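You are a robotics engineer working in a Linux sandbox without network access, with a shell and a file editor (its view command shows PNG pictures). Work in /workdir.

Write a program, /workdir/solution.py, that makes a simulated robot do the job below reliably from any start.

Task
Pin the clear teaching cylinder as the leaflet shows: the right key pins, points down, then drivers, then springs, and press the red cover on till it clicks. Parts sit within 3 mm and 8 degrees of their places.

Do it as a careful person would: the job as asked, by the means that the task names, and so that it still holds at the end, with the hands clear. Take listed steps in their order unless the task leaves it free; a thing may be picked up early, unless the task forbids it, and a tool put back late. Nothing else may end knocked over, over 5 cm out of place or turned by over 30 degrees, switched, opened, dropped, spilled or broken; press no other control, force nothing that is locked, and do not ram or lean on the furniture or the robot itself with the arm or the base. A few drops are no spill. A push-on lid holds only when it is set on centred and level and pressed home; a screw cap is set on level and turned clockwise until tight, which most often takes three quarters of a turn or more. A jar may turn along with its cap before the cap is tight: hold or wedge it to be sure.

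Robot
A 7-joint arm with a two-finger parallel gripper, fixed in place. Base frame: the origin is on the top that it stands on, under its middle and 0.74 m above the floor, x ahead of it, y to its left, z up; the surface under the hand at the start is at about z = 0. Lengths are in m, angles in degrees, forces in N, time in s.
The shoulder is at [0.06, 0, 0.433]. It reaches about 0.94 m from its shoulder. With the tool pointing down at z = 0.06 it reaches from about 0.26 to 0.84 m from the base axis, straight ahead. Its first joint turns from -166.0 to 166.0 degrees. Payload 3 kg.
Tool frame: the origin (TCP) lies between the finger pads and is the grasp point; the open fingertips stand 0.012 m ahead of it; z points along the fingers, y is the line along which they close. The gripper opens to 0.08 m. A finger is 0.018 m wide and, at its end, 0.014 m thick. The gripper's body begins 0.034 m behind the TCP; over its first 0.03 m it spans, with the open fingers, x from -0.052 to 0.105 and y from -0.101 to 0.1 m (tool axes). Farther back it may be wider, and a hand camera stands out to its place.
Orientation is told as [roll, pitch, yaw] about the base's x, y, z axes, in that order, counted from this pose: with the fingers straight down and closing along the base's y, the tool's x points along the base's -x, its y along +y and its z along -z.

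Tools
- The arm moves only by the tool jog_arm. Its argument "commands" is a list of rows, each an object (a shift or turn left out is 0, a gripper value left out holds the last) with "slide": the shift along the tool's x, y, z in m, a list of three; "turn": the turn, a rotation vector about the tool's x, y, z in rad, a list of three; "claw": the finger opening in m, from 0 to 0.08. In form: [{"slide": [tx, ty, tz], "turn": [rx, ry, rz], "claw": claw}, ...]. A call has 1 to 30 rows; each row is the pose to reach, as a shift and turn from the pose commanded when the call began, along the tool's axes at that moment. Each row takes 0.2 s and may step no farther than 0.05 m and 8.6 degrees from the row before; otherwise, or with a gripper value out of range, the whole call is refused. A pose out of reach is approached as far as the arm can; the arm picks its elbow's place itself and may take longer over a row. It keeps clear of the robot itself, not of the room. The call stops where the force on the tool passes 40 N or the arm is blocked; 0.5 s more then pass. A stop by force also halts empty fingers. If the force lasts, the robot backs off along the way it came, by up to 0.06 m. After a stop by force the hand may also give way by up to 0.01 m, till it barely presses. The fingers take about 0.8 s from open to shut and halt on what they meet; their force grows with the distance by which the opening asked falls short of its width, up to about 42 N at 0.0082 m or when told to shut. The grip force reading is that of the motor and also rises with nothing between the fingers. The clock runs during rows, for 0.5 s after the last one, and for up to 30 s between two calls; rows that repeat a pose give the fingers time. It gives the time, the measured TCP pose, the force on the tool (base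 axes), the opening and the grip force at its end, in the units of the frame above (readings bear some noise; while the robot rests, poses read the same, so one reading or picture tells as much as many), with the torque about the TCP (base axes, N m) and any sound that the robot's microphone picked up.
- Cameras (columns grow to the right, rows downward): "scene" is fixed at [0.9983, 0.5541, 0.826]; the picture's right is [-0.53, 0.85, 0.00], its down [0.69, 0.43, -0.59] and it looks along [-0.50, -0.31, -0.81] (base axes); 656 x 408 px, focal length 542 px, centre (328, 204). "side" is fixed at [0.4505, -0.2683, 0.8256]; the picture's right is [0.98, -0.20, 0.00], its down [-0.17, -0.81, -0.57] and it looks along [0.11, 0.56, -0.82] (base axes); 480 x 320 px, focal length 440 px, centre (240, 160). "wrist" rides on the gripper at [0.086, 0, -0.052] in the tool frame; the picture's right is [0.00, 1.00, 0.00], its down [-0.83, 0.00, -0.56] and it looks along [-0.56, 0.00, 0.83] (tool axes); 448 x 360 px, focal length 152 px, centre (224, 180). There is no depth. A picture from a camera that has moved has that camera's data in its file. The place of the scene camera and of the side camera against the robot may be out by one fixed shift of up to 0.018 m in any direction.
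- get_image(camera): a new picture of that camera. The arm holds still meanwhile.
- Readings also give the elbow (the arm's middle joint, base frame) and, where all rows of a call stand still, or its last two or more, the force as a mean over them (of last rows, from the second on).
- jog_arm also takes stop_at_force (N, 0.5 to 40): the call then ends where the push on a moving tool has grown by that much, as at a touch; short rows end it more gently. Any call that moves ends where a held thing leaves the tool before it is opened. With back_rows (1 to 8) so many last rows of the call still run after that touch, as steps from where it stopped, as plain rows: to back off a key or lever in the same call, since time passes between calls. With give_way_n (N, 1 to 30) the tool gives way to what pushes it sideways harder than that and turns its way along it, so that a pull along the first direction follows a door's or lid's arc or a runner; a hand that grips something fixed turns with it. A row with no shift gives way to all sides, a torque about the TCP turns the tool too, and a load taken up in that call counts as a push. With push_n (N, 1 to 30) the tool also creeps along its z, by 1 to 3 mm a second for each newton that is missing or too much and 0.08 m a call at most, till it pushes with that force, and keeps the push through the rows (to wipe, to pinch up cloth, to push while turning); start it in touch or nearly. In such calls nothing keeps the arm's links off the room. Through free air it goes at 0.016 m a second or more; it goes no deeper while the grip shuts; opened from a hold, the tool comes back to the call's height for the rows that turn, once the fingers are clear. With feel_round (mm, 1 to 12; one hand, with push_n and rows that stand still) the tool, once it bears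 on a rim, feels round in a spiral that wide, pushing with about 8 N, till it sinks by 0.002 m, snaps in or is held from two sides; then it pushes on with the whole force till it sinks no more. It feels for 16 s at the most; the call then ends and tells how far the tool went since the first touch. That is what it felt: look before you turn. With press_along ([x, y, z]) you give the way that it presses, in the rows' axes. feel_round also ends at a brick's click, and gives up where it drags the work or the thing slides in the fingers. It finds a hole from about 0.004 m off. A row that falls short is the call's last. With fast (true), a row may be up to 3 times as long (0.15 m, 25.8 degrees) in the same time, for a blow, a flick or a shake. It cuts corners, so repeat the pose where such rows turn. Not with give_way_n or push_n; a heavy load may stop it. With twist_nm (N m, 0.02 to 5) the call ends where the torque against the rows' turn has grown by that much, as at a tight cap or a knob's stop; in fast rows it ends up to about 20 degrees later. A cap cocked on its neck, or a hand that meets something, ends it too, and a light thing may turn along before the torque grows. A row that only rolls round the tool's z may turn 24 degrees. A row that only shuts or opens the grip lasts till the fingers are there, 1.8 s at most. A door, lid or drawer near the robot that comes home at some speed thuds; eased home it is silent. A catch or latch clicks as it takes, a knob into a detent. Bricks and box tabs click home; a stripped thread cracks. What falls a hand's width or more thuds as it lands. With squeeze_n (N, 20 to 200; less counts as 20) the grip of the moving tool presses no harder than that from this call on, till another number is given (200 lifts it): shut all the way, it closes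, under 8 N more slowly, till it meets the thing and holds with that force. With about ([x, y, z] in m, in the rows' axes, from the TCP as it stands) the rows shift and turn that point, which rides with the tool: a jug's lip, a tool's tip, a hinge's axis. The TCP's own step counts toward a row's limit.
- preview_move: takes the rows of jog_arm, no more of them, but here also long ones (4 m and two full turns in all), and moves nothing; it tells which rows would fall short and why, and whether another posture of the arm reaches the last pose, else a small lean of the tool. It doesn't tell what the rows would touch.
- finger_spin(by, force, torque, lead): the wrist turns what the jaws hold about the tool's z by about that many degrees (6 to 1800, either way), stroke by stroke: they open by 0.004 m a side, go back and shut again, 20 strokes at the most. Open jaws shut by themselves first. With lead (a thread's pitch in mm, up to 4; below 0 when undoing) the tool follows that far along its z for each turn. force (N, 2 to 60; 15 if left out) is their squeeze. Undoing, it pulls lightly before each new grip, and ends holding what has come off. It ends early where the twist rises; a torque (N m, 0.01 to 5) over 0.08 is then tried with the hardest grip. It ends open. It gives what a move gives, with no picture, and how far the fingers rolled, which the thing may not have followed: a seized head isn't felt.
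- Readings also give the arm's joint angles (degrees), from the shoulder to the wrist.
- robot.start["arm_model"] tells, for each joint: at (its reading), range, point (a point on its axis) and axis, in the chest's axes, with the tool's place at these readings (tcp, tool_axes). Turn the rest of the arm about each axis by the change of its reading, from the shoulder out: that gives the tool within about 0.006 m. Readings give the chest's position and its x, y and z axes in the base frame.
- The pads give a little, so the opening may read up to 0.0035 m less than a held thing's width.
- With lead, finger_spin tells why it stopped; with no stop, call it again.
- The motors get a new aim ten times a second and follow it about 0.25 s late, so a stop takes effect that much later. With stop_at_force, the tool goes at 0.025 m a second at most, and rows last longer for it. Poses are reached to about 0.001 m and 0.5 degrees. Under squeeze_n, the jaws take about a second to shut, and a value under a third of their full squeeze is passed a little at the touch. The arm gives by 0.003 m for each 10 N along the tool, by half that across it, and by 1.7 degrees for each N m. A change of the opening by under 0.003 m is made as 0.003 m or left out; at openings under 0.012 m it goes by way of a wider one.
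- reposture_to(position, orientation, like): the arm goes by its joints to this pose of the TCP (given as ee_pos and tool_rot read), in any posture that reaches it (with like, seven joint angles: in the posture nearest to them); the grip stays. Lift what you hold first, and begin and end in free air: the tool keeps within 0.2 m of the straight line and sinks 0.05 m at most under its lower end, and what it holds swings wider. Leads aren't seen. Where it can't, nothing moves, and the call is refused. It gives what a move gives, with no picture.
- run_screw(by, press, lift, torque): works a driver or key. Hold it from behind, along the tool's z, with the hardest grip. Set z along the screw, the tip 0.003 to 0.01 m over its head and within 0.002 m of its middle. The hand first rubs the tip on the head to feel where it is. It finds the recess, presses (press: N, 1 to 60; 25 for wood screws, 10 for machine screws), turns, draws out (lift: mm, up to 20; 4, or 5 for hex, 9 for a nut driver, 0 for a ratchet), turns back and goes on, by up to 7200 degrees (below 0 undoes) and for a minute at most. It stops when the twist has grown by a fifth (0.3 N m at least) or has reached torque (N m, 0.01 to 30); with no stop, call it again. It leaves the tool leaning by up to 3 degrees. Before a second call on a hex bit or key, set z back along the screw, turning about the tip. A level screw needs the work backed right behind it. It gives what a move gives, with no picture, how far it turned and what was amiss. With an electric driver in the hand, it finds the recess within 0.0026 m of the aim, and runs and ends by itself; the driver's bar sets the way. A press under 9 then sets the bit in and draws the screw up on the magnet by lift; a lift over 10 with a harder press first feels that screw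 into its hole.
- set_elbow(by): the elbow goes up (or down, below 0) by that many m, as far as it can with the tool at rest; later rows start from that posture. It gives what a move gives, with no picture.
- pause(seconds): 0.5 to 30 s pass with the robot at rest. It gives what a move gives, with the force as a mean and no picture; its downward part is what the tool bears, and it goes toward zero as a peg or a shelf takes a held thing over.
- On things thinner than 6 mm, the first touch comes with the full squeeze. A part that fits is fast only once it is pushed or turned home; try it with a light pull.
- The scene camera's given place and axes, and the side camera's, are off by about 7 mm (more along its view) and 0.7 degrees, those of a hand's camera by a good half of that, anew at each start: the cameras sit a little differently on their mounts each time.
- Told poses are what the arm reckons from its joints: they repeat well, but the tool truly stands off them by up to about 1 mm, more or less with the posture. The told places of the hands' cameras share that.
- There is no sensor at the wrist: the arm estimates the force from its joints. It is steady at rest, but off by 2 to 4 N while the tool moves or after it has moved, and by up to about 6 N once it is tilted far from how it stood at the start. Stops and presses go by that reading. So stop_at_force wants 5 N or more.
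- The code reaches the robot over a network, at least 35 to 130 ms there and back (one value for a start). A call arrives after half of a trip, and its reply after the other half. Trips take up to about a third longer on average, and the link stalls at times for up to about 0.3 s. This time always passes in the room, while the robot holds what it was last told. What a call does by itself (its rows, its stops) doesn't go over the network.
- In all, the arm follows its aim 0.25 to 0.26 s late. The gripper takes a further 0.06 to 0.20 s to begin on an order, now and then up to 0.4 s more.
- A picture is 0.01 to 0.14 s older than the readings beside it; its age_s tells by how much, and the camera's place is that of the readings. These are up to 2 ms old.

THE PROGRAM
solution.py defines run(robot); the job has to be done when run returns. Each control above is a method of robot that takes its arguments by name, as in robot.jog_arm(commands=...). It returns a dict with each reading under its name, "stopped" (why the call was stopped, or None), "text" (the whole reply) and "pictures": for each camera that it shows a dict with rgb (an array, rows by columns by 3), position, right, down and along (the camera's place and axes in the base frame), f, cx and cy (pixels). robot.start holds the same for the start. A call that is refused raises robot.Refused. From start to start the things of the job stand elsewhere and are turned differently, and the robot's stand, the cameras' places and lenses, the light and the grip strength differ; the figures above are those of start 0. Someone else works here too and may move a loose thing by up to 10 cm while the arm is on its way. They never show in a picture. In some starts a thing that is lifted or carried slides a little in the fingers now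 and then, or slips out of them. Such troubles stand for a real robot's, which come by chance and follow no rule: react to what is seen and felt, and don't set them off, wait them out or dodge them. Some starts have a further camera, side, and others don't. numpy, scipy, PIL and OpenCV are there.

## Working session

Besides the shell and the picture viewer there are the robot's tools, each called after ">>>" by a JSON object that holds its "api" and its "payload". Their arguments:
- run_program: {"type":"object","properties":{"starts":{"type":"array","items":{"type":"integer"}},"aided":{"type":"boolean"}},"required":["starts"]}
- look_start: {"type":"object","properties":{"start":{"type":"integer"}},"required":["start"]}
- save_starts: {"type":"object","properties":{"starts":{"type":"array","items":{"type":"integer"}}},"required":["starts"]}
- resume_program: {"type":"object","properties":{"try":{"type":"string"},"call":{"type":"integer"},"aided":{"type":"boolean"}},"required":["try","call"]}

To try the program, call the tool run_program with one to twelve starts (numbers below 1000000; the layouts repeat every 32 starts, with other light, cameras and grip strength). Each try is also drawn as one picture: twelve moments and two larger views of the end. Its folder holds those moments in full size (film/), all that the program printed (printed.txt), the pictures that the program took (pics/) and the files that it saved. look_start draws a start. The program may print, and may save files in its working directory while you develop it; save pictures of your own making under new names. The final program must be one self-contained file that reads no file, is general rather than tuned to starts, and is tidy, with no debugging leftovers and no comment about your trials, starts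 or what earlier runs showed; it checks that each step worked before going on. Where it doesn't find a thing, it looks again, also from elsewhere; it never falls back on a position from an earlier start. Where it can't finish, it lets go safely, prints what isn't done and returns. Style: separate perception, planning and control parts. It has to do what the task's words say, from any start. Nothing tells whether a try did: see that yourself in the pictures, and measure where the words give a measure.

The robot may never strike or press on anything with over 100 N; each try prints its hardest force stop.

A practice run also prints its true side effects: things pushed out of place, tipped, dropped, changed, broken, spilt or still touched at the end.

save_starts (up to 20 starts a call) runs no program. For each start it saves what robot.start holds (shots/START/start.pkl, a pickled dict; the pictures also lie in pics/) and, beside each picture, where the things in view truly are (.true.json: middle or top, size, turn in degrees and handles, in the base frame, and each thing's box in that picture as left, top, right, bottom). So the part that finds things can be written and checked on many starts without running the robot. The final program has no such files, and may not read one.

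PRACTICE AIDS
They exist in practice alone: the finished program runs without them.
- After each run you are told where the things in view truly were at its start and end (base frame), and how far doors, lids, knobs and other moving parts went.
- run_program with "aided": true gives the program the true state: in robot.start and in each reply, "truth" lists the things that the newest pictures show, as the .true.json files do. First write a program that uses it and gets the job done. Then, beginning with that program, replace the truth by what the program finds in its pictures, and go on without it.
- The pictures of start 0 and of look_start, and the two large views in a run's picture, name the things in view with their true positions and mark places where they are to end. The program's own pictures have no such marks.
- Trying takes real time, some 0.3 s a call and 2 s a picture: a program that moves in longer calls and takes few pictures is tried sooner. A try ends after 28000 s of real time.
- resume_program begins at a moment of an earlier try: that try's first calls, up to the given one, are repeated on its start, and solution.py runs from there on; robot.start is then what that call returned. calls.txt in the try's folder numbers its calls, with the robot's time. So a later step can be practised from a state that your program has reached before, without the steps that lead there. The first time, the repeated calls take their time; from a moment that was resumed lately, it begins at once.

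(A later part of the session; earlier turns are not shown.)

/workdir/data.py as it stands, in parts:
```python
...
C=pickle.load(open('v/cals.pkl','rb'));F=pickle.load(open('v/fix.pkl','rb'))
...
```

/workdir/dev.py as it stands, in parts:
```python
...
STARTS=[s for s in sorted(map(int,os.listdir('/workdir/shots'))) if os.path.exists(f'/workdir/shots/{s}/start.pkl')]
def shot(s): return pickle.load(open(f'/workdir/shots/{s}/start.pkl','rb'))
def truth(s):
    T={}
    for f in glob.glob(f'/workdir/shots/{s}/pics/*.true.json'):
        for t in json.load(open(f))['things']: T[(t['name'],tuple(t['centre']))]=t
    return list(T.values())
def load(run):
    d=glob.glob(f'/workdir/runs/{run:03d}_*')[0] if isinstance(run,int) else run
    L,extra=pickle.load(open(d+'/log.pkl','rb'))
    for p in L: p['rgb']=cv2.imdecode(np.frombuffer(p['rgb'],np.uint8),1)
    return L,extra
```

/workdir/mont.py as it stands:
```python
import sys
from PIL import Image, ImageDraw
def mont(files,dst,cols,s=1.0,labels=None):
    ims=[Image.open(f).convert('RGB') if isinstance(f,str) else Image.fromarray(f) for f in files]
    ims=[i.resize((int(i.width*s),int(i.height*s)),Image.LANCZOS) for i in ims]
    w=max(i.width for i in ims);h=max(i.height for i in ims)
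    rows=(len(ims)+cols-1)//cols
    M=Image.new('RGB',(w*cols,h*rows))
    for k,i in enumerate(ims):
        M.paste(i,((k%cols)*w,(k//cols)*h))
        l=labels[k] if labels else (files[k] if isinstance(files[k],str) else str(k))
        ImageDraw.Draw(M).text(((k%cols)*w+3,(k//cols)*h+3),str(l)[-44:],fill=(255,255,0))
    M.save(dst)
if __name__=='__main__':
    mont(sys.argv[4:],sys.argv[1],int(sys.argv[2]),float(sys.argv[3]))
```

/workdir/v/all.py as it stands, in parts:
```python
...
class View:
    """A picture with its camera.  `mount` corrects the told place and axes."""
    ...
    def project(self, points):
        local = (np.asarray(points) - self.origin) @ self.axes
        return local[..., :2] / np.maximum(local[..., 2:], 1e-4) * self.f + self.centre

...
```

```bash
cd /workdir && sed -n 80,125p runs/019_start4/out.txt | cut -c1-230; sed -n 165,250p runs/019_start4/spy.txt | cut -c1-200
```

```text
 insert #194-200 driver_0^-90(0.4 0.0 10.8 0.59) 1 -> True
  check_cylinder #201-201  -> None F(516.3 282.6 44.8)
 is_in #200-201 driver 1 -> True
fill #184-201 driver 1 -> None
  approach #201-208 opt[driver(394.6 141.8 15.0 0.53) P(394.6 141.8 25.5|202 0 0) g28] driver(394.6 141.8 15.0 0.53) -> opt[driver(394.6 141.9 15.0 0.59) P(394.6 141.9 25.5|202 0 0) g28] err [0.5 0.3 0. ] brass 
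  take #208-210 opt[driver(394.6 141.9 15.0 0.59) P(394.6 141.9 25.5|202 0 0) g28] -> driver_0^-90(0.3 0.0 10.8 0.59)
 fetch #201-211 driver 2 -> driver_0^-90(0.3 0.0 10.8 0.59)
  check_cylinder #213-213  -> None F(516.4 282.8 44.9) inhand [ 0.3 -0.1 11. ] tilt 0
 insert #211-217 driver_0^-90(0.3 0.0 10.8 0.59) 2 -> True
  check_cylinder #218-218  -> None F(516.5 282.9 44.9)
 is_in #217-218 driver 2 -> True
fill #201-218 driver 2 -> None
  approach #218-225 opt[driver(332.2 197.7 15.0 0.51) P(332.2 197.7 25.5|53 0 0) g28] driver(332.2 197.7 15.0 0.51) -> opt[driver(331.9 197.8 15.0 0.61) P(331.9 197.8 25.5|53 0 0) g28] err [ 0.2 -0.   0. ] brass 
  take #225-227 opt[driver(331.9 197.8 15.0 0.61) P(331.9 197.8 25.5|53 0 0) g28] -> driver_180^-90(0.6 -0.0 10.6 0.61)
 fetch #218-228 driver 3 -> driver_180^-90(0.6 -0.0 10.6 0.61)
  check_cylinder #230-230  -> None F(516.5 283.0 44.8) inhand [ 0.5  0.4 11. ] tilt 0
 insert #228-234 driver_180^-90(0.6 -0.0 10.6 0.61) 3 -> True
  check_cylinder #235-235  -> None F(516.3 282.9 44.9)
 is_in #234-235 driver 3 -> True
fill #218-235 driver 3 -> None
  approach #235-242 opt[driver(363.6 169.5 15.0 0.45) P(363.6 169.5 25.5|60 0 0) g28] driver(363.6 169.5 15.0 0.45) -> opt[driver(363.1 170.0 15.0 0.60) P(363.1 170.0 25.5|60 0 0) g28] err [-0.1 -0.1  0. ] brass 
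  take #242-244 opt[driver(363.1 170.0 15.0 0.60) P(363.1 170.0 25.5|60 0 0) g28] -> driver_180^-90(-0.0 -0.0 10.5 0.60)
 fetch #235-245 driver 4 -> driver_180^-90(-0.0 -0.0 10.5 0.60)
   move #245-246 P(546.1 312.5 180.0|135 -0 0) -> False P(410.8 207.4 179.2|80 -0 -0) [-1.3, 0.5, 0.8] the held thing left the tool
  travel #245-246 P(546.1 312.5 180.0|135 -0 0) -> False
 insert #245-246 driver_180^-90(-0.0 -0.0 10.5 0.60) 4 -> False
 let_go #246-248 -> None
   move #248-249 P(715.3 224.1 200.0|-35 0 0) -> False P(428.1 207.9 179.7|73 -1 -1) [-1.1, -0.4, 1.2] None
  travel #248-249 P(715.3 224.1 200.0|-35 0 0) -> False
   move #249-250 P(726.5 324.1 200.0|-28 0 0) -> False P(437.3 211.3 178.8|69 -1 -1) [-1.6, -1.2, 1.9] None
  travel #249-250 P(726.5 324.1 200.0|-28 0 0) -> False
   move #250-251 P(661.1 365.2 200.0|-22 0 0) -> False P(445.0 216.0 177.7|65 -2 -2) [-1.1, -0.3, 1.5] None
  travel #250-251 P(661.1 365.2 200.0|-22 0 0) -> False
   move #251-252 P(558.5 324.4 200.0|-20 0 0) -> False P(448.2 220.0 178.1|62 -2 -2) [-1.4, 0.1, 1.9] None
  travel #251-252 P(558.5 324.4 200.0|-20 0 0) -> False
   move #252-253 P(478.4 223.9 200.0|-23 0 0) -> False P(450.8 219.8 179.1|51 -3 -2) [-1.4, -0.1, 1.0] None
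  travel #252-253 P(478.4 223.9 200.0|-23 0 0) -> False
   move #253-254 P(465.5 120.3 200.0|-34 0 0) -> False P(454.1 186.1 184.1|23 -2 -1) [-0.5, 1.0, 0.7] None
  travel #253-254 P(465.5 120.3 200.0|-34 0 0) -> False
   move #254-255 P(528.5 78.1 200.0|-42 0 0) -> False P(461.1 173.5 185.3|16 -3 -1) [-0.2, 0.0, 1.2] None
  travel #254-255 P(528.5 78.1 200.0|-42 0 0) -> False
   move #255-256 P(633.0 122.3 200.0|-41 0 0) -> False P(470.2 169.3 184.6|12 -3 -1) [-1.1, -0.8, 1.2] None
  travel #255-256 P(633.0 122.3 200.0|-41 0 0) -> False
 tour #248-256 -> []
 let_go #256-257 -> None
 move #257-258 P(470.1 169.4 250.0|12 -4 -1) -> False P(469.2 168.7 193.8|12 -4 -1) [-0.6, -1.3, 0.9] None
165 jog fill/insert/release 308.3 [0.5459, 0.312, 0.1406] [0.0, 0.0, 135.0] [0.1, 0.3, 1.0] 0.0206 [30.5, 33.2, 2.0, 119.9, -2.4, 27.0, -100.7] 
166 jog fill/insert/release/rise/move 309.3 [0.546, 0.3119, 0.1803] [0.0, 0.0, 135.0] [0.0, 0.3, 1.1] 0.0206 [29.9, 27.9, 2.6, 121.1, -2.4, 31.1, -100.7] 
167 img 46 fill/is_in
168 jog fill/fetch/approach/travel/move 313.0 [0.487, 0.1746, 0.1794] [0.2, 0.0, 45.1] [-0.8, -0.1, 0.5] 0.0276 [40.5, 15.7, -16.2, 144.2, 12.6, 21.2, -32.1] 
169 jog fill/fetch/approach/travel/move 314.1 [0.4869, 0.1743, 0.1604] [-0.3, 0.0, 45.1] [-0.4, 0.1, 2.2] 0.0276 [39.5, 18.9, -14.6, 143.7, 14.4, 18.3, -33.2] 
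170 img 47 fill/fetch/approach
171 jog fill/fetch/approach/travel/rise/move 315.2 [0.4866, 0.1745, 0.1792] [-0.3, -0.1, 45.1] [-0.1, 1.1, 0.8] 0.0276 [40.8, 15.7, -16.5, 144.4, 11.9, 20.7, -31.3] 
172 jog fill/fetch/approach/travel/move 316.6 [0.426, 0.1144, 0.1809] [0.2, 0.0, 45.1] [0.0, 0.5, 1.1] 0.0276 [38.4, 6.9, -19.0, 158.6, 9.3, 15.2, -34.5] 
173 jog fill/fetch/approach/travel/move 318.3 [0.4262, 0.1133, 0.06] [0.2, 0.0, 45.1] [0.4, -0.5, 1.6] 0.0276 [19.9, 32.6, 2.8, 150.2, 26.1, -3.0, -48.9] 
174 img 48 fill/fetch/approach
175 jog fill/fetch/take/lower/move 321.6 [0.4263, 0.114, 0.0258] [-0.3, 0.0, 44.6] [0.0, 0.8, 2.3] 0.0276 [17.8, 39.9, 4.7, 147.0, 25.4, -7.6, -48.4] {'stop_at_force': 8}
176 jog fill/fetch/take 323.1 [0.4263, 0.114, 0.0256] [-0.3, 0.0, 44.6] [0.0, 0.7, 2.4] 0.0132 [17.8, 39.9, 4.7, 146.9, 25.4, -7.6, -48.4] {'squeeze_n': 25}
177 jog fill/fetch/lift/move 325.1 [0.4266, 0.1138, 0.1797] [-0.2, 0.0, 44.6] [0.2, -0.2, 0.4] 0.0132 [41.3, 7.3, -21.6, 158.5, 9.7, 14.7, -34.2] 
178 jog fill/insert/travel/move 328.5 [0.4865, 0.2536, 0.1796] [0.1, 0.0, 134.9] [-0.5, -0.9, 1.2] 0.0132 [32.9, 18.7, -2.0, 137.8, 1.6, 23.7, -105.4] 
179 img 49 fill/insert
180 jog fill/insert/lower/move 331.3 [0.4867, 0.253, 0.1532] [0.1, 0.0, 134.8] [-0.8, -0.8, 1.4] 0.0132 [34.4, 22.8, -3.2, 137.0, 3.6, 20.3, -106.7] {'stop_at_force': 7}
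181 jog fill/insert/lower/move 334.2 [0.4861, 0.2537, 0.141] [0.1, 0.0, 134.8] [-0.2, -0.3, 1.0] 0.0133 [34.1, 24.7, -2.8, 136.6, 3.7, 18.8, -106.8] {'stop_at_force': 5}
182 jog fill/insert/release 335.5 [0.4861, 0.2537, 0.1411] [0.1, 0.0, 134.8] [-0.2, -0.4, 1.3] 0.0215 [34.1, 24.7, -2.8, 136.6, 3.7, 18.8, -106.8] 
183 jog fill/insert/release/rise/move 336.6 [0.4857, 0.253, 0.1803] [0.1, 0.0, 134.8] [-0.7, 0.3, 0.8] 0.0215 [34.3, 18.5, -3.2, 138.0, 2.5, 23.6, -105.9] 
184 img 50 fill/is_in
185 jog fill/fetch/approach/travel/move 340.1 [0.5188, 0.1478, 0.1802] [0.0, -0.2, 45.2] [0.4, -0.2, 1.4] 0.0283 [41.7, 18.5, -21.3, 140.2, 17.2, 23.2, -39.7] 
186 jog fill/fetch/approach/travel/move 341.1 [0.5183, 0.146, 0.1593] [0.0, -0.2, 45.2] [0.8, -0.4, 1.6] 0.0283 [39.5, 21.8, -18.8, 139.7, 20.0, 20.6, -42.0] 
187 img 51 fill/fetch/approach
188 jog fill/fetch/approach/travel/rise/move 342.4 [0.5184, 0.1461, 0.1804] [-0.1, -0.2, 45.2] [0.9, -0.5, 0.8] 0.0283 [41.2, 18.4, -21.1, 140.4, 16.9, 23.1, -39.7] 
189 jog fill/fetch/approach/travel/move 343.9 [0.4573, 0.0865, 0.1805] [-0.1, 0.1, 44.7] [0.5, 0.0, 0.7] 0.0283 [39.6, 10.0, -24.3, 154.2, 13.6, 17.1, -42.1] 
190 jog fill/fetch/approach/travel/move 345.5 [0.4581, 0.0862, 0.0604] [0.1, 0.1, 45.2] [0.0, 0.1, 1.4] 0.0283 [20.6, 33.7, -1.2, 145.5, 34.6, 1.2, -60.2] 
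191 img 52 fill/fetch/approach
192 jog fill/fetch/take/lower/move 348.8 [0.4575, 0.0862, 0.0257] [0.1, 0.1, 45.2] [0.0, -0.1, 1.7] 0.0283 [16.3, 40.4, 2.7, 142.3, 34.3, -3.1, -61.1] {'stop_at_force': 8}
193 jog fill/fetch/take 350.5 [0.4576, 0.0862, 0.0258] [0.1, 0.1, 44.7] [0.1, 0.0, 2.2] 0.0132 [16.3, 40.4, 2.7, 142.3, 34.5, -3.1, -60.8] {'squeeze_n': 25}
194 jog fill/fetch/lift/move 352.5 [0.4568, 0.0864, 0.1796] [0.1, 0.1, 44.6] [1.3, 0.1, 1.2] 0.0132 [40.7, 10.3, -25.2, 154.2, 15.0, 17.2, -43.2] 
195 jog fill/insert/travel/move 355.9 [0.5005, 0.268, 0.1801] [-0.1, 0.1, 134.9] [-0.5, -0.1, 0.8] 0.0133 [37.7, 20.9, -5.8, 134.0, 4.7, 25.2, -106.9] 
196 img 53 fill/insert
197 jog fill/insert/lower/move 358.7 [0.5012, 0.2675, 0.1526] [-0.1, 0.1, 134.8] [-0.1, 0.6, 2.0] 0.0133 [36.8, 25.0, -4.9, 133.2, 5.3, 21.9, -107.3] {'stop_at_force': 7}
198 jog fill/insert/lower/move 361.6 [0.5011, 0.2684, 0.1416] [-0.1, 0.1, 134.8] [-0.2, 0.1, 1.6] 0.0133 [36.5, 26.7, -4.4, 132.7, 5.4, 20.7, -107.4] {'stop_at_force': 5}
199 jog fill/insert/release 363.3 [0.5011, 0.2684, 0.1416] [-0.1, 0.1, 135.3] [-0.1, 0.0, 1.8] 0.0215 [36.4, 26.7, -4.3, 132.7, 5.3, 20.7, -107.8] 
200 jog fill/insert/release/rise/move 364.4 [0.5017, 0.2685, 0.1803] [-0.1, 0.1, 135.3] [-0.8, -0.2, 1.6] 0.0215 [36.7, 20.9, -4.9, 133.8, 3.9, 25.2, -106.8] 
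201 img 54 fill/is_in
202 jog fill/fetch/approach/travel/move 366.6 [0.3256, 0.1945, 0.1808] [0.1, 0.0, 142.3] [0.0, -0.4, 1.0] 0.0283 [38.1, 0.6, -1.9, 168.1, -0.2, 11.4, -105.9] 
203 jog fill/fetch/approach/travel/move 367.7 [0.3267, 0.1942, 0.1593] [0.2, 0.0, 142.2] [-1.2, -0.5, 2.0] 0.0283 [37.7, 6.1, -1.3, 167.2, 0.9, 6.8, -106.8] 
204 img 55 fill/fetch/approach
205 jog fill/fetch/approach/travel/rise/move 368.9 [0.3264, 0.1943, 0.1799] [0.2, 0.0, 142.2] [0.1, 0.2, 0.8] 0.0283 [37.7, 0.7, -1.7, 168.0, -0.1, 11.4, -106.0] 
206 jog fill/fetch/approach/travel/move 371.6 [0.3952, 0.1427, 0.1802] [-0.1, 0.2, -157.0] [-0.4, -0.8, 1.3] 0.0283 [25.2, 4.5, -1.9, 162.2, 1.1, 13.2, -180.8] 
207 jog fill/fetch/approach/travel/move 373.0 [0.3946, 0.1414, 0.0607] [-0.1, -0.2, -157.6] [-0.7, 0.3, 0.9] 0.0283 [22.7, 31.7, 1.9, 154.5, 8.3, -6.1, -186.3] 
208 img 56 fill/fetch/approach
209 jog fill/fetch/take/lower/move 376.3 [0.3943, 0.142, 0.0259] [0.3, 0.1, -157.6] [-0.9, -0.2, 1.9] 0.0283 [23.0, 39.3, 1.6, 151.1, 7.3, -10.7, -185.3] {'stop_at_force': 8}
210 jog fill/fetch/take 377.9 [0.3942, 0.1421, 0.0258] [0.3, 0.1, -157.6] [-1.0, -0.2, 2.1] 0.0133 [23.0, 39.4, 1.7, 151.1, 7.3, -10.7, -185.3] {'squeeze_n': 25}
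211 jog fill/fetch/lift/move 380.0 [0.3944, 0.1411, 0.1799] [0.3, 0.1, -157.6] [-0.7, 0.3, 0.6] 0.0133 [34.0, 4.5, -10.3, 162.4, 2.2, 13.2, -180.9] 
212 jog fill/insert/travel/move 382.9 [0.5157, 0.2831, 0.18] [0.0, -0.1, 135.2] [-1.6, -0.4, 0.4] 0.0132 [48.6, 24.1, -15.5, 129.4, 13.7, 27.9, -113.1] 
213 img 57 fill/insert
214 jog fill/insert/lower/move 385.7 [0.5168, 0.283, 0.1529] [0.0, -0.1, 134.7] [-0.7, -0.8, -0.2] 0.0132 [46.9, 28.0, -13.6, 128.4, 15.4, 25.0, -113.8] {'stop_at_force': 7}
215 jog fill/insert/lower/move 388.5 [0.5164, 0.2834, 0.1414] [-0.1, 0.4, 134.7] [-0.9, -1.0, 0.8] 0.013 [46.8, 29.7, -13.1, 128.2, 15.4, 23.4, -113.6] {'stop_at_force': 5}
216 jog fill/insert/release 389.7 [0.5164, 0.2834, 0.1414] [-0.1, 0.4, 134.7] [-1.0, -1.0, 1.0] 0.0215 [46.8, 29.7, -13.1, 128.2, 15.4, 23.5, -113.6] 
217 jog fill/insert/release/rise/move 390.8 [0.5163, 0.2831, 0.1798] [-0.1, 0.4, 134.7] [-0.5, -0.1, 1.1] 0.0215 [49.8, 24.3, -16.7, 129.5, 13.9, 27.7, -112.5] 
218 img 58 fill/is_in
219 jog fill/fetch/approach/travel/move 394.1 [0.3843, 0.2661, 0.1804] [0.2, -0.2, 52.6] [0.5, -0.9, 1.0] 0.0283 [75.5, 12.7, -31.9, 151.6, 21.9, 18.8, -29.1] 
220 jog fill/fetch/approach/travel/move 395.1 [0.3848, 0.2659, 0.1598] [-0.1, 0.3, 52.4] [-0.2, -0.8, 2.5] 0.0283 [72.3, 16.7, -27.4, 150.3, 27.1, 16.8, -32.6] 
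221 img 59 fill/fetch/approach
222 jog fill/fetch/approach/travel/rise/move 396.3 [0.385, 0.2659, 0.1801] [-0.1, 0.2, 52.3] [-0.1, 0.2, 0.2] 0.0283 [75.7, 12.8, -32.2, 151.3, 20.8, 19.1, -28.0] 
223 jog fill/fetch/approach/travel/move 397.8 [0.3317, 0.197, 0.1798] [-0.1, 0.2, 52.4] [1.0, 0.8, 0.6] 0.0283 [78.1, 1.9, -40.4, 166.9, 5.4, 11.8, -20.1] 
224 jog fill/fetch/approach/travel/move 399.4 [0.3324, 0.198, 0.0607] [0.0, -0.1, 52.5] [-1.4, 0.6, 1.4] 0.0283 [31.5, 33.3, 15.5, 152.9, 58.1, -10.0, -65.7] 
225 img 60 fill/fetch/approach
226 jog fill/fetch/take/lower/move 402.7 [0.332, 0.1984, 0.0256] [0.0, -0.1, 52.5] [-0.6, -0.3, 1.5] 0.0283 [23.1, 43.0, 21.9, 148.7, 57.5, -17.5, -69.3] {'stop_at_force': 8}
227 jog fill/fetch/take 404.2 [0.3321, 0.1984, 0.0256] [0.0, -0.1, 52.5] [-0.6, -0.3, 1.5] 0.0133 [23.1, 43.0, 21.9, 148.7, 57.5, -17.5, -69.3] {'squeeze_n': 25}
228 jog fill/fetch/lift/move 406.4 [0.3322, 0.1986, 0.1803] [0.0, -0.1, 52.5] [-0.2, 0.3, 0.4] 0.0133 [84.3, 2.2, -46.0, 166.8, 8.3, 11.7, -22.2] 
229 jog fill/insert/travel/move 409.5 [0.531, 0.2986, 0.179] [0.1, -0.2, 135.0] [-1.3, -0.4, 0.6] 0.0133 [54.5, 27.7, -21.0, 124.7, 19.3, 30.8, -116.0] 
230 img 61 fill/insert
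231 jog fill/insert/lower/move 412.3 [0.531, 0.2976, 0.1534] [0.1, -0.2, 134.9] [-1.4, 0.0, 1.5] 0.0133 [52.7, 31.1, -18.8, 123.9, 21.0, 28.2, -117.2] {'stop_at_force': 7}
232 jog fill/insert/lower/move 415.1 [0.5312, 0.2981, 0.1413] [0.1, -0.2, 134.9] [0.3, -0.4, 1.7] 0.0133 [51.9, 32.7, -17.8, 123.4, 21.6, 27.0, -117.6] {'stop_at_force': 5}
233 jog fill/insert/release 416.7 [0.5311, 0.2981, 0.1413] [0.1, -0.2, 134.9] [0.2, -0.3, 2.0] 0.0215 [51.9, 32.7, -17.8, 123.4, 21.6, 27.0, -117.6] 
234 jog fill/insert/release/rise/move 417.7 [0.5304, 0.2989, 0.1803] [0.1, -0.1, 134.9] [0.7, -0.7, 1.5] 0.0215 [53.5, 27.3, -20.0, 124.8, 18.2, 30.7, -115.1] 
235 img 62 fill/is_in
236 jog fill/fetch/approach/travel/move 420.9 [0.407, 0.2434, 0.1792] [-0.4, -0.2, 60.0] [1.2, -0.7, 0.9] 0.0283 [78.6, 14.9, -38.0, 150.5, 27.3, 19.4, -44.5] 
237 jog fill/fetch/approach/travel/move 421.9 [0.4064, 0.2447, 0.1598] [0.1, -0.3, 60.1] [-0.6, -0.9, 1.9] 0.0283 [73.9, 18.4, -32.1, 149.1, 33.8, 17.8, -49.5] 
238 img 63 fill/fetch/approach
239 jog fill/fetch/approach/travel/rise/move 423.1 [0.406, 0.2443, 0.1798] [0.1, 0.1, 60.0] [0.7, -0.2, 0.5] 0.0283 [78.1, 14.6, -37.7, 150.3, 26.7, 20.2, -44.0] 
240 jog fill/fetch/approach/travel/move 424.5 [0.3638, 0.1696, 0.1804] [0.1, 0.0, 60.0] [0.0, 0.8, 0.4] 0.0283 [79.6, 4.2, -46.7, 164.6, 14.1, 13.0, -40.8] 
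241 jog fill/fetch/approach/travel/move 426.1 [0.3641, 0.1702, 0.0603] [0.1, 0.1, 60.0] [-0.8, 0.1, 1.3] 0.0283 [36.9, 33.3, 5.8, 147.8, 75.3, -3.2, -93.5] 
242 img 64 fill/fetch/approach
243 jog fill/fetch/take/lower/move 429.4 [0.3631, 0.1701, 0.0255] [0.0, -0.2, 60.0] [-0.1, 0.1, 2.7] 0.0283 [36.2, 41.9, 6.3, 137.0, 105.1, -4.3, -124.3] {'stop_at_force': 8}
244 jog fill/fetch/take 431.1 [0.3631, 0.17, 0.0255] [0.0, -0.2, 60.0] [0.0, 0.0, 2.7] 0.0133 [36.2, 41.9, 6.3, 137.0, 105.2, -4.3, -124.3] {'squeeze_n': 25}
245 jog fill/fetch/lift/move 433.2 [0.3622, 0.17, 0.18] [0.0, -0.2, 60.0] [-0.4, 0.5, 0.2] 0.0133 [-13.8, 30.6, 54.1, 138.0, 130.6, -32.8, -159.5] 
246 jog fill/insert/travel/move 434.4 [0.4108, 0.2074, 0.1792] [-0.2, -0.1, 79.7] [-1.3, 0.5, 0.8] 0.0 [10.6, 30.6, 26.2, 121.3, 155.4, -32.9, -205.1]  heard: thud stopped in row 3: the held thing lef
247 jog fill/let_go 435.6 [0.411, 0.2074, 0.179] [-0.3, -0.2, 79.7] [-1.3, 0.3, 1.0] 0.0281 [10.5, 30.7, 26.4, 121.3, 155.1, -32.9, -204.9] 
248 jog fill/let_go/rise/move 436.7 [0.4108, 0.2074, 0.1802] [-0.3, -0.2, 79.7] [-1.3, 0.2, 0.5] 0.0281 [10.3, 30.6, 26.6, 121.3, 155.2, -33.0, -204.9] 
249 jog fill/tour/travel/move 438.2 [0.4281, 0.2079, 0.1797] [-0.7, -0.9, 72.7] [-1.1, -0.4, 1.2] 0.08 [16.8, 30.7, 16.7, 117.8, 164.3, -32.4, -208.3]  out of reach, approached as far as the arm can: 
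250 jog fill/tour/travel/move 439.1 [0.4373, 0.2113, 0.1788] [-1.3, -1.2, 68.9] [-1.6, -1.2, 1.9] 0.08 [18.0, 31.5, 15.4, 116.1, 164.4, -32.6, -204.6]  out of reach, approached as far as the arm can: 
```

```bash
cd /workdir && python3 - <<'E'
from dev import *
s=pickle.load(open('shots/4/start.pkl','rb'))
print(s['arm_model']); print(s['joint angles'], s['ee_pos'], s['tool_rot'], s['chest position'])
E
cat dev.py devtrace.py | head -150
```

```text
{'at': [52.61, -22.72, 0.91, 151.56, 0.44, 51.15, 53.16], 'range': [[-164.0, 164.0], [-99.0, 99.0], [-164.0, 164.0], [6.0, 174.0], [-164.0, 164.0], [-33.0, 179.0], [-209.0, 119.0]], 'point': [[0.06, 0.0, 0.0], [0.06, 0.0, 0.0], [-0.0141, -0.097, 0.2915], [0.031, -0.0357, 0.3234], [0.2408, 0.2455, 0.1468], [0.2408, 0.2455, 0.1468], [0.2936, 0.3159, 0.0398]], 'axis': [[0.0, 0.0, 1.0], [-0.7945, 0.6073, 0.0], [-0.2346, -0.3069, 0.9224], [-0.8034, 0.5955, -0.0062], [0.4669, 0.6234, -0.6272], [-0.8005, 0.5994, -0.0001], [0.0002, 0.0001, -1.0]], 'slides': [False, False, False, False, False, False, False], 'tcp': [0.2936, 0.3159, -0.0602], 'tool_axes': [[-1.0, -0.0002, -0.0002], [-0.0002, 1.0, 0.0001], [0.0002, 0.0001, -1.0]]}
[52.6, -22.7, 0.9, 151.6, 0.4, 51.1, 53.2] [0.2935, 0.3159, 0.3728] [0.0, 0.0, 0.0] [0.0001, 0.0001, 0.433]
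import glob,os,pickle,json,sys,types
src=''.join(open(f).read() for f in sorted(glob.glob('/workdir/src/*.py')))
exec(compile(src,'/workdir/v/all.py','exec'))
open('/workdir/v/all.py','w').write(src)
from mont import mont
np.set_printoptions(precision=4,suppress=True,linewidth=160)
STARTS=[s for s in sorted(map(int,os.listdir('/workdir/shots'))) if os.path.exists(f'/workdir/shots/{s}/start.pkl')]
def shot(s): return pickle.load(open(f'/workdir/shots/{s}/start.pkl','rb'))
def truth(s):
    T={}
    for f in glob.glob(f'/workdir/shots/{s}/pics/*.true.json'):
        for t in json.load(open(f))['things']: T[(t['name'],tuple(t['centre']))]=t
    return list(T.values())
def load(run):
    d=glob.glob(f'/workdir/runs/{run:03d}_*')[0] if isinstance(run,int) else run
    L,extra=pickle.load(open(d+'/log.pkl','rb'))
    for p in L: p['rgb']=cv2.imdecode(np.frombuffer(p['rgb'],np.uint8),1)
    return L,extra


import functools,traceback
OUT=open('out.txt','w');EX={}
def fmt(x):
    if isinstance(x,Part): return '%s%s(%s %.2f)'%(x.kind,'' if x.stands else '_%.0f'%np.degrees(np.arctan2(x.axis[1],x.axis[0]))+('' if x.lies else '^%.0f'%np.degrees(np.arcsin(x.axis[2])))+'?'*int(x.is_doubtful),' '.join('%.1f'%v for v in x.centre*1e3),x.score)
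    if isinstance(x,Option): return ('pinch' if x.is_pinch else 'opt')+'[%s %s g%.0f]'%(fmt(x.part),fmt(x.pose),x.gap*1e3)
    if isinstance(x,Pose): return 'P(%s|%.0f %.0f %.0f)'%(' '.join('%.1f'%v for v in x.p*1e3),*np.degrees([x.yaw,x.pitch,x.roll]))
    if isinstance(x,Flat): return 'F(%.1f %.1f %.1f)'%(x.x*1e3,x.y*1e3,np.degrees(x.yaw))
    if isinstance(x,Solid): return 'S(%s|%s)'%(' '.join('%.1f'%v for v in x.centre*1e3),' '.join('%.1f'%v for v in Rotation.from_matrix(x.axes).as_euler('xyz',degrees=True)))
    if isinstance(x,(list,tuple)): return '['+' '.join(map(fmt,x))+']' if len(x)<4 and not any(isinstance(y,dict) for y in x) else '[%d]'%len(x)
    if isinstance(x,(View,Bench)): return ''
    if isinstance(x,float): return '%.4f'%x
    return str(x)[:60]
def say(*a): print(*a,file=OUT,flush=True)
DEPTH=[];QUIET=('release',)
def trace(cls,name,spy,quiet=False):
    f=getattr(cls,name)
    @functools.wraps(f)
    def g(self,*a,**k):
        DEPTH.append(name);spy.tag='/'.join(DEPTH);n=spy.n
        try: r=f(self,*a,**k)
        finally: DEPTH.pop();spy.tag='/'.join(DEPTH)
        if not(quiet and (r or name in QUIET or DEPTH[-1:]==['lower'])): say(' '*len(DEPTH)+name,'#%d-%d'%(n,spy.n),*map(fmt,a[:0 if name in('bear_down','see_held_cover') else 9]),'->',fmt(r),*EXTRA.get(name,lambda *_:())(self,spy,a,r))
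        return r
    setattr(cls,name,g)
def near_truth(spy,p):
    T=spy.truth or []
    if not T: return None
    return min(T,key=lambda t:np.linalg.norm(np.array(t['centre'])-p))
def x_app(j,spy,a,r):
    t=r and near_truth(spy,r.part.centre)
    return ('err',((r.part.centre-t['centre'])@r.pose.axes*1e3).round(1),t['name'][:6]) if t else ()
def x_sur(j,spy,a,r):
    b=j.bench;f=lambda p:p and (f(p.flat) if isinstance(p,Solid) else (p.x,p.y,p.yaw))
    EX.update(mount=j.arm.mount,cyl=f(b.cylinder),leaflet=f(b.leaflet),trays=[f(t) for t in b.trays],strips=[f(t) for t in b.strips]);EX.setdefault('cover',f(b.cover))
    return [fmt(b.cylinder),fmt(b.cover),len(b.trays),len(b.strips),*map(fmt,b.parts)]
def x_cyl(j,spy,a,r):
    T=[t for t in spy.truth or [] if t['centre'][2]>.135 and j.arm.gap<.016]
    return [fmt(j.bench.cylinder),*['inhand %s tilt %s'%((j.arm.pose.local(t['centre'])*1e3).round(1),t['tilt']) for t in T]]
def x_arm(arm,spy,a,r): return [fmt(arm.pose),arm.reading['force'],re.sub('stopped in row .*?: |the force on the tool changed.*|; the comm.*','',str(arm.reading['stopped']))[:70]]
def tcover(spy):
    T=[t for t in spy.truth or [] if 'cover' in t['name']]
    return ['true %s yaw %s tilt %s z %s'%(t['centre'],t['yaw'],t['tilt'],t['foot_top_z']) for t in T]
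def x_cov(j,spy,a,r): return [fmt(j.bench.cover)]+tcover(spy)
def x_held(j,spy,a,r):
    s=j.arm.pose.carrying(r);c=j.bench.cylinder
    return ['same'*(r is a[0]),'on cyl',fmt(Solid(c.local(s.centre),c.axes.T@s.axes)),fmt(s)]+tcover(spy)
EXTRA=dict(approach_cover=x_cov,find_cover=x_cov,drag_cover=x_cov,see_held_cover=x_held,centre_on=x_arm,bear_down=x_arm,approach=x_app,survey=x_sur,check_cylinder=x_cyl,feel_round=x_arm,lower=x_arm,move=x_arm)
def setup(robot):
    spy=Spy(robot)
    for n,f in list(vars(Job).items()):
        if callable(f) and n not in('__init__','planner','holds','work','candidates','wanted','is_ready'): trace(Job,n,spy,n in('travel','rise','choose','lift','release'))
    trace(Arm,'bear_down',spy);trace(Arm,'lower',spy,True);trace(Arm,'move',spy,True)
    return spy
def dev_run(robot,main):
    spy=setup(robot)
    try: main(spy)
    except Exception: say(traceback.format_exc());print(traceback.format_exc()[-600:])
    finally: save_log(EX)
```

```bash
cd /workdir && python3 - <<'E'
from data import *
print(STARTS)
for s in STARTS:
    T=truth(s);st=shot(s)
    P=[t for t in T if 'cover' not in t['name']]
    c=[t for t in T if 'cover' in t['name']]
    r=[np.hypot(t['centre'][0]-.06,t['centre'][1]) for t in P]
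    i=int(np.argmin(r));j=int(np.argmax(r))
    cy=C[s][2] if s in C else None
    print(s,None if cy is None else (np.round(cy[:2],3),round(np.degrees(cy[2]))),len(P),'near',P[i]['name'][:8],P[i]['centre'][:2],round(r[i],3),'far',P[j]['name'][:8],P[j]['centre'][:2],round(r[j],3),'cover',c and c[0]['centre'][:2],'side' in st['pictures'])
E
cat t72.py t73.py
```

```text
[0, 1, 2, 3, 4, 5, 7, 8, 9, 10, 11, 12, 13, 14, 15, 16, 17, 18, 19, 20, 21, 38]
0 None 15 near brass dr [0.33, 0.094] 0.286 far pin spri [0.684, 0.303] 0.694 cover [0.629, 0.53] True
1 (array([ 0.565, -0.215]), 0) 15 near brass dr [0.383, -0.206] 0.383 far pin spri [0.723, -0.386] 0.767 cover [0.847, -0.27] True
2 None 15 near brass dr [0.193, 0.288] 0.317 far pin spri [0.275, 0.663] 0.697 cover [0.159, 0.764] True
3 None 15 near brass dr [0.293, 0.2] 0.307 far pin spri [0.611, 0.413] 0.689 cover [0.708, 0.441] True
4 (array([0.516, 0.283]), 45) 15 near brass dr [0.332, 0.198] 0.336 far pin spri [0.779, 0.258] 0.764 cover [0.685, 0.513] True
5 None 15 near brass dr [0.347, 0.203] 0.352 far pin spri [0.644, 0.432] 0.726 cover [0.672, 0.544] True
7 None 15 near brass dr [0.333, 0.099] 0.29 far pin spri [0.709, 0.255] 0.697 cover [0.634, 0.521] True
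8 (array([0.516, 0.283]), 45) 15 near brass dr [0.382, 0.14] 0.351 far pin spri [0.698, 0.313] 0.711 cover [0.653, 0.513] True
9 None 15 near brass dr [0.352, -0.075] 0.301 far pin spri [0.783, -0.333] 0.796 cover [0.854, -0.236] True
10 (array([0.445, 0.283]), 45) 15 near brass dr [0.276, 0.141] 0.258 far pin spri [0.765, 0.284] 0.76 cover [0.694, 0.354] True
11 None 15 near brass dr [0.137, 0.234] 0.246 far pin spri [0.233, 0.721] 0.741 cover [0.19, 0.783] True
12 None 15 near brass dr [0.239, 0.152] 0.235 far pin spri [0.698, 0.33] 0.718 cover [0.617, 0.524] True
13 (array([0.115, 0.515]), 90) 15 near brass dr [0.143, 0.289] 0.301 far pin spri [0.243, 0.757] 0.779 cover [0.153, 0.811] True
14 (array([0.445, 0.283]), 45) 15 near brass dr [0.242, 0.241] 0.302 far pin spri [0.725, 0.237] 0.706 cover [0.707, 0.368] True
15 (array([ 0.515, -0.215]), 0) 15 near brass dr [0.317, -0.16] 0.303 far pin spri [0.737, -0.334] 0.755 cover [0.776, -0.199] True
16 (array([0.516, 0.282]), 45) 15 near brass dr [0.377, 0.123] 0.34 far pin spri [0.696, 0.309] 0.707 cover [0.721, 0.435] True
17 (array([0.332, 0.495]), -135) 15 near pin spri [0.245, 0.412] 0.452 far brass dr [0.398, 0.714] 0.79 cover [0.043, 0.407] True
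18 None 15 near brass dr [0.334, 0.106] 0.294 far pin spri [0.702, 0.194] 0.671 cover [0.723, 0.388] True
19 None 15 near brass dr [0.265, 0.236] 0.313 far pin spri [0.725, 0.338] 0.746 cover [0.66, 0.501] True
20 (array([0.535, 0.165]), -180) 15 near pin spri [0.267, 0.2] 0.288 far brass dr [0.731, 0.254] 0.717 cover [0.243, 0.319] True
21 (array([0.481, 0.389]), 45) 15 near brass dr [0.405, 0.196] 0.397 far pin spri [0.657, 0.466] 0.757 cover [0.628, 0.605] True
38 (array([ 0.515, -0.115]), 0) 15 near brass dr [0.321, -0.047] 0.265 far pin spri [0.799, -0.168] 0.758 cover [0.782, -0.055] True
from data import *
B,L,m=jobrun('019',11)
W=[p for p in L if p['cam']=='wrist'];V=[hv(p,m) for p in W]
c=np.array([.14,.22,.05]);idx=[i for i,v in enumerate(V) if v.sees(c)[0]]
idx.sort(key=lambda i:np.linalg.norm(V[i].origin-c));pick=[]
for i in idx:
    if all(np.linalg.norm(V[i].origin-V[j].origin)>.09 for j in pick): pick.append(i)
pick=pick[:4];print([(i,V[i].origin.round(3)) for i in pick]);ims=[]
box=Flat(-.03,.04,0).at(grid((-.195,.195),(-.205,.205),(0,.11)))
for i in pick:
    v=V[i];im=cv2.resize(np.clip(255*(v.rgb/255)**.6,0,255).astype(np.uint8),None,fx=1.6,fy=1.6,interpolation=cv2.INTER_CUBIC)
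    for a,b in itertools.combinations(box,2):
        if (a!=b).sum()==1:
            P=a+np.linspace(0,1,60)[:,None]*(b-a);P=P[(P-v.origin)@v.axes[:,2]>.03]
            for x,y in v.project(P)*1.6:
                if abs(x)<2000 and abs(y)<2000: cv2.circle(im,(int(x),int(y)),1,(255,0,255),-1)
    ims.append(im)
cv2.imwrite('v/ph.png',np.concatenate([np.concatenate(ims[:2],1),np.concatenate(ims[2:],1)])[...,::-1])
from data import *
def tri(obs):
    A=np.zeros((3,3));b=np.zeros(3)
    for v,px in obs:
        d=unit(v.rays(np.array(px)));M=np.eye(3)-np.outer(d,d);A+=M;b+=M@v.origin
    return np.linalg.solve(A,b)
B,L,m=jobrun('019',11)
W=[p for p in L if p['cam']=='wrist'];V=[hv(p,m) for p in W]
for px in ((198.8,183.1),(188,170)):
    for z in (.08,.09,.1): print(px,z,V[46].on_level(np.array(px),z),V[9].on_level(np.array([262.5,45]),z))
c=np.array([.14,.21,.09]);ims=[]
for run,s in (('019',11),('019',13),('017',5)):
    B,L,m=jobrun(run,s);V=[hv(p,m) for p in L if p['cam']=='wrist']
    idx=[i for i,v in enumerate(V) if v.sees(c)[0]];idx.sort(key=lambda i:np.linalg.norm(V[i].origin-c));pick=[]
    for i in idx:
        if all(np.linalg.norm(V[i].origin-V[j].origin)>.06 for j in pick): pick.append(i)
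    for i in pick[:6 if s==11 else 3]:
        v=V[i];k=4;im=cv2.resize(np.clip(255*(v.rgb/255)**.6,0,255).astype(np.uint8),None,fx=k,fy=k,interpolation=cv2.INTER_CUBIC)
        box=grid((-.2,.14),(-.14,.21),(.088,.1))
        for a,b in itertools.combinations(box,2):
            if (a!=b).sum()==1:
                P=a+np.linspace(0,1,60)[:,None]*(b-a);P=P[(P-v.origin)@v.axes[:,2]>.03]
                for x,y in (v.project(P)+.5)*k:
                    if abs(x)<3000 and abs(y)<3000: cv2.circle(im,(int(x),int(y)),1,(255,0,255),-1)
        x,y=(v.project(c)*k).astype(int);h=160;im=cv2.copyMakeBorder(im,h,h,h,h,cv2.BORDER_CONSTANT);ims.append(im[y:y+2*h,x:x+2*h]);print(s,i,v.origin.round(3))
while len(ims)%4: ims.append(ims[0]*0)
cv2.imwrite('v/ph.png',np.concatenate([np.concatenate(ims[i:i+4],1) for i in range(0,len(ims),4)])[...,::-1])
```

```bash
cd /workdir && grep -n "survey\|GaveUp" runs/019_start11/out.txt | cut -c1-700 | head -8; tail -5 runs/019_start11/out.txt | cut -c1-300; cat devlog.py
```

```text
4: survey #30-30 [12] -> None F(164.8 465.3 90.0) S(188.2 780.0 8.0|0.0 0.0 161.4) 1 2 blue(327.9 328.2 15.5 0.67) green(258.1 545.4 18.0 0.49) red(264.2 458.4 15.0 0.53) purple(381.5 319.0 17.0 0.62) orange(267.6 413.9 13.5 0.46) driver(179.3 232.4 15.0 0.46) driver(263.1 228.4 15.0 0.47) yellow(261.0 503.2 16.5 0.37) pink(310.5 527.0 22.5 0.23) driver(137.3 234.4 15.0 0.44) green_-34^37(-167.3 931.4 18.8 0.26) driver(305.0 226.2 15.0 0.41) driver(221.3 230.2 15.0 0.46) spring(68.9 619.1 12.0 0.66) spring(187.9 615.6 16.0 0.66) spring(232.5 720.3 12.0 0.65) spring(271.7 615.3 16.0 0.62) spring(230.1 615.9 16.0 0.59)
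93: survey #229-229 [7] -> None F(164.4 465.3 90.1) S(189.7 780.4 8.0|0.0 0.0 168.8) 1 2 orange(265.1 416.2 9.5 0.33) pink(307.5 525.0 18.5 0.30) spring(272.6 615.8 16.0 0.73) spring(230.2 615.7 16.0 0.71) spring(188.2 615.4 16.0 0.67) spring(69.1 619.7 12.0 0.65) spring(231.8 721.0 12.0 0.65)
98: survey #249-249 [8] -> None F(164.4 465.3 90.1) S(188.3 777.4 8.0|0.0 0.0 176.0) 1 2 orange(267.7 412.7 13.5 0.45) driver(137.3 234.8 15.0 0.45) pink(310.6 527.0 22.5 0.27) spring(271.5 615.4 16.0 0.69) spring(231.9 721.0 12.0 0.66) spring(68.5 619.0 12.0 0.65) spring(229.5 615.3 16.0 0.62) spring(188.2 615.3 16.0 0.59)
103: survey #266-266 [8] -> None F(164.4 465.3 90.1) S(188.6 779.0 8.0|0.0 0.0 167.9) 1 2 orange(267.6 415.6 13.5 0.53) driver(137.2 234.1 15.0 0.35) pink(310.2 526.5 22.5 0.27) green_-57^33(-176.4 937.2 15.8 0.23) spring(271.9 615.4 16.0 0.69) spring(187.3 615.7 16.0 0.69) spring(230.3 615.6 16.0 0.66) spring(68.1 618.7 12.0 0.66) spring(231.6 721.0 12.0 0.64)
108: survey #283-283 [8] -> None F(164.4 465.3 90.1) S(189.1 778.9 8.0|0.0 0.0 174.8) 1 2 orange(266.6 414.3 13.5 0.54) pink(310.1 527.2 22.5 0.26) green_-34^37(-167.7 932.2 18.8 0.30) driver(137.2 234.4 15.0 0.34) spring(69.1 618.9 12.0 0.67) spring(271.7 615.2 16.0 0.66) spring(229.5 616.2 16.0 0.65) spring(232.3 720.4 12.0 0.62) spring(188.2 615.7 16.0 0.61)
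113: survey #298-298 [7] -> None F(164.4 465.3 90.1) S(189.5 779.6 8.0|0.0 0.0 169.3) 1 2 orange(267.2 415.0 13.5 0.52) pink(308.6 526.4 22.5 0.41) spring(272.5 615.7 16.0 0.74) spring(188.5 615.4 16.0 0.71) spring(230.3 615.7 16.0 0.71) spring(68.3 619.3 12.0 0.67) spring(231.9 720.9 12.0 0.64)
118: survey #316-316 [8] -> None F(164.4 465.3 90.1) S(188.5 778.1 8.0|0.0 0.0 176.0) 1 2 orange(267.7 412.4 13.5 0.44) driver(137.0 234.4 15.0 0.42) pink(310.3 526.7 22.5 0.27) red_165(136.9 811.4 7.0 0.54) spring(271.5 615.2 16.0 0.70) spring(68.6 619.3 12.0 0.64) spring(229.6 615.2 16.0 0.63) spring(231.6 721.1 12.0 0.63) spring(188.1 615.3 16.0 0.56)
123: survey #333-333 [8] -> None F(164.4 465.3 90.1) S(189.1 778.9 8.0|0.0 0.0 168.1) 1 2 orange(267.5 415.8 13.5 0.53) driver(137.4 234.2 15.0 0.45) pink(309.8 526.6 22.5 0.29) green_-59^29(-176.3 937.2 15.8 0.22) spring(187.1 615.7 16.0 0.69) spring(271.7 615.4 16.0 0.68) spring(68.3 619.0 12.0 0.67) spring(230.2 615.7 16.0 0.67) spring(232.2 721.1 12.0 0.62)
 let_go #365-366 -> None
 tour #366-383 -> [8]
 survey #383-383 [8] -> None F(164.4 465.3 90.1) S(188.7 777.6 8.0|0.0 0.0 175.8) 1 2 orange(267.7 412.5 13.5 0.44) driver(136.9 234.8 15.0 0.44) pink(310.2 526.9 22.5 0.27) spring(271.5 615.6 16.0 0.67) spring(231.6 721.0 12.0 0.66) spring(68.6 619.1 12.0 0.66) spring(230.1 615.0 16.0 0.63) spring(
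 let_go #383-384 -> None
stand_clear #383-385 -> None


# ---- dev only ----
import pickle,re
LOG=[]
class Spy:
    def __init__(s,r):
        s._r=r; s.start=r.start; s.Refused=r.Refused; s.last=r.start; s.truth=r.start.get('truth'); s.tag=''; s.n=0
        s.f=open('spy.txt','w'); s.hard=''
    def __getattr__(s,n):
        f=getattr(s._r,n)
        def call(**kw):
            s.n+=1
            r=f(**kw)
            if r.get('truth') is not None: s.truth=r['truth']
            if n=='get_image':
                p=dict(r['pictures'][kw['camera']]); p.update(cam=kw['camera'],truth=r.get('truth'),tag=s.tag,call=s.n,**{k:s.last.get(k) for k in('ee_pos','tool_rot','finger_gap','time','joint angles')})
                LOG.append(p); print(s.n,'img',len(LOG)-1,s.tag,file=s.f,flush=True)
            elif 'ee_pos' in r:
                s.last=r
                x=[l for l in r['text'].split('\n') if not re.match('time|ee_pos|tool_rot|force|ft_t|finger_gap|gripper_f|joint|elbow|chest|mean f|hardest|stops so',l)]
                h=' '.join(l for l in r['text'].split('\n') if re.match('hardest|stops so',l))
                if h!=s.hard: x.append('HARD '+h); s.hard=h
                print(s.n,n[:3],s.tag,r['time'],r['ee_pos'],r['tool_rot'],r['force'],r['finger_gap'],r['joint angles'],{k:v for k,v in kw.items() if k not in('commands','press_along')} or '',*[l[:90] for l in x],file=s.f,flush=True)
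            return r
        return call
def save_log(extra=None):
    for p in LOG:
        if not isinstance(p['rgb'],bytes): p['rgb']=cv2.imencode('.png',p['rgb'])[1].tobytes()
    pickle.dump((LOG,extra),open('log.pkl','wb'))
```

```bash
cd /workdir && cat > t74.py <<'E'
from data import *
ims=[]
for s in (11,13,2,12,10,38):
    st=shot(s);v=View(st['pictures']['scene']);k=3
    im=cv2.resize(np.clip(255*(st['pictures']['scene']['rgb']/255)**.7,0,255).astype(np.uint8),None,fx=k,fy=k,interpolation=cv2.INTER_CUBIC)
    x,y=(v.project(np.array([.1,.1,.08]))*k).astype(int);h=300
    im=cv2.copyMakeBorder(im,h,h,h,h,cv2.BORDER_CONSTANT);ims.append(im[max(y,0):max(y,0)+2*h,max(x,0):max(x,0)+2*h]);print(s,v.origin,x//k,y//k)
cv2.imwrite('v/ph.png',np.concatenate([np.concatenate(ims[:3],1),np.concatenate(ims[3:],1)])[...,::-1])
E
python3 t74.py
```

```text
11 [0.4175 0.0261 0.8276] 146 379
13 [ 0.3254 -0.0741  0.7252] 142 491
2 [0.7118 0.9943 0.7423] 294 97
12 [1.122  0.2002 0.7512] 267 105
10 [ 0.5307 -0.279   0.8648] 82 263
38 [ 1.0566 -0.6449  0.7232] 345 86Traceback (most recent call last):
  File "/workdir/t74.py", line 8, in <module>
    cv2.imwrite('v/ph.png',np.concatenate([np.concatenate(ims[:3],1),np.concatenate(ims[3:],1)])[...,::-1])
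                                           ~~~~~~~~~~~~~~^^^^^^^^^^^
ValueError: all the input array dimensions except for the concatenation axis must match exactly, but along dimension 0, the array at index 0 has size 600 and the array at index 1 has size 349
```

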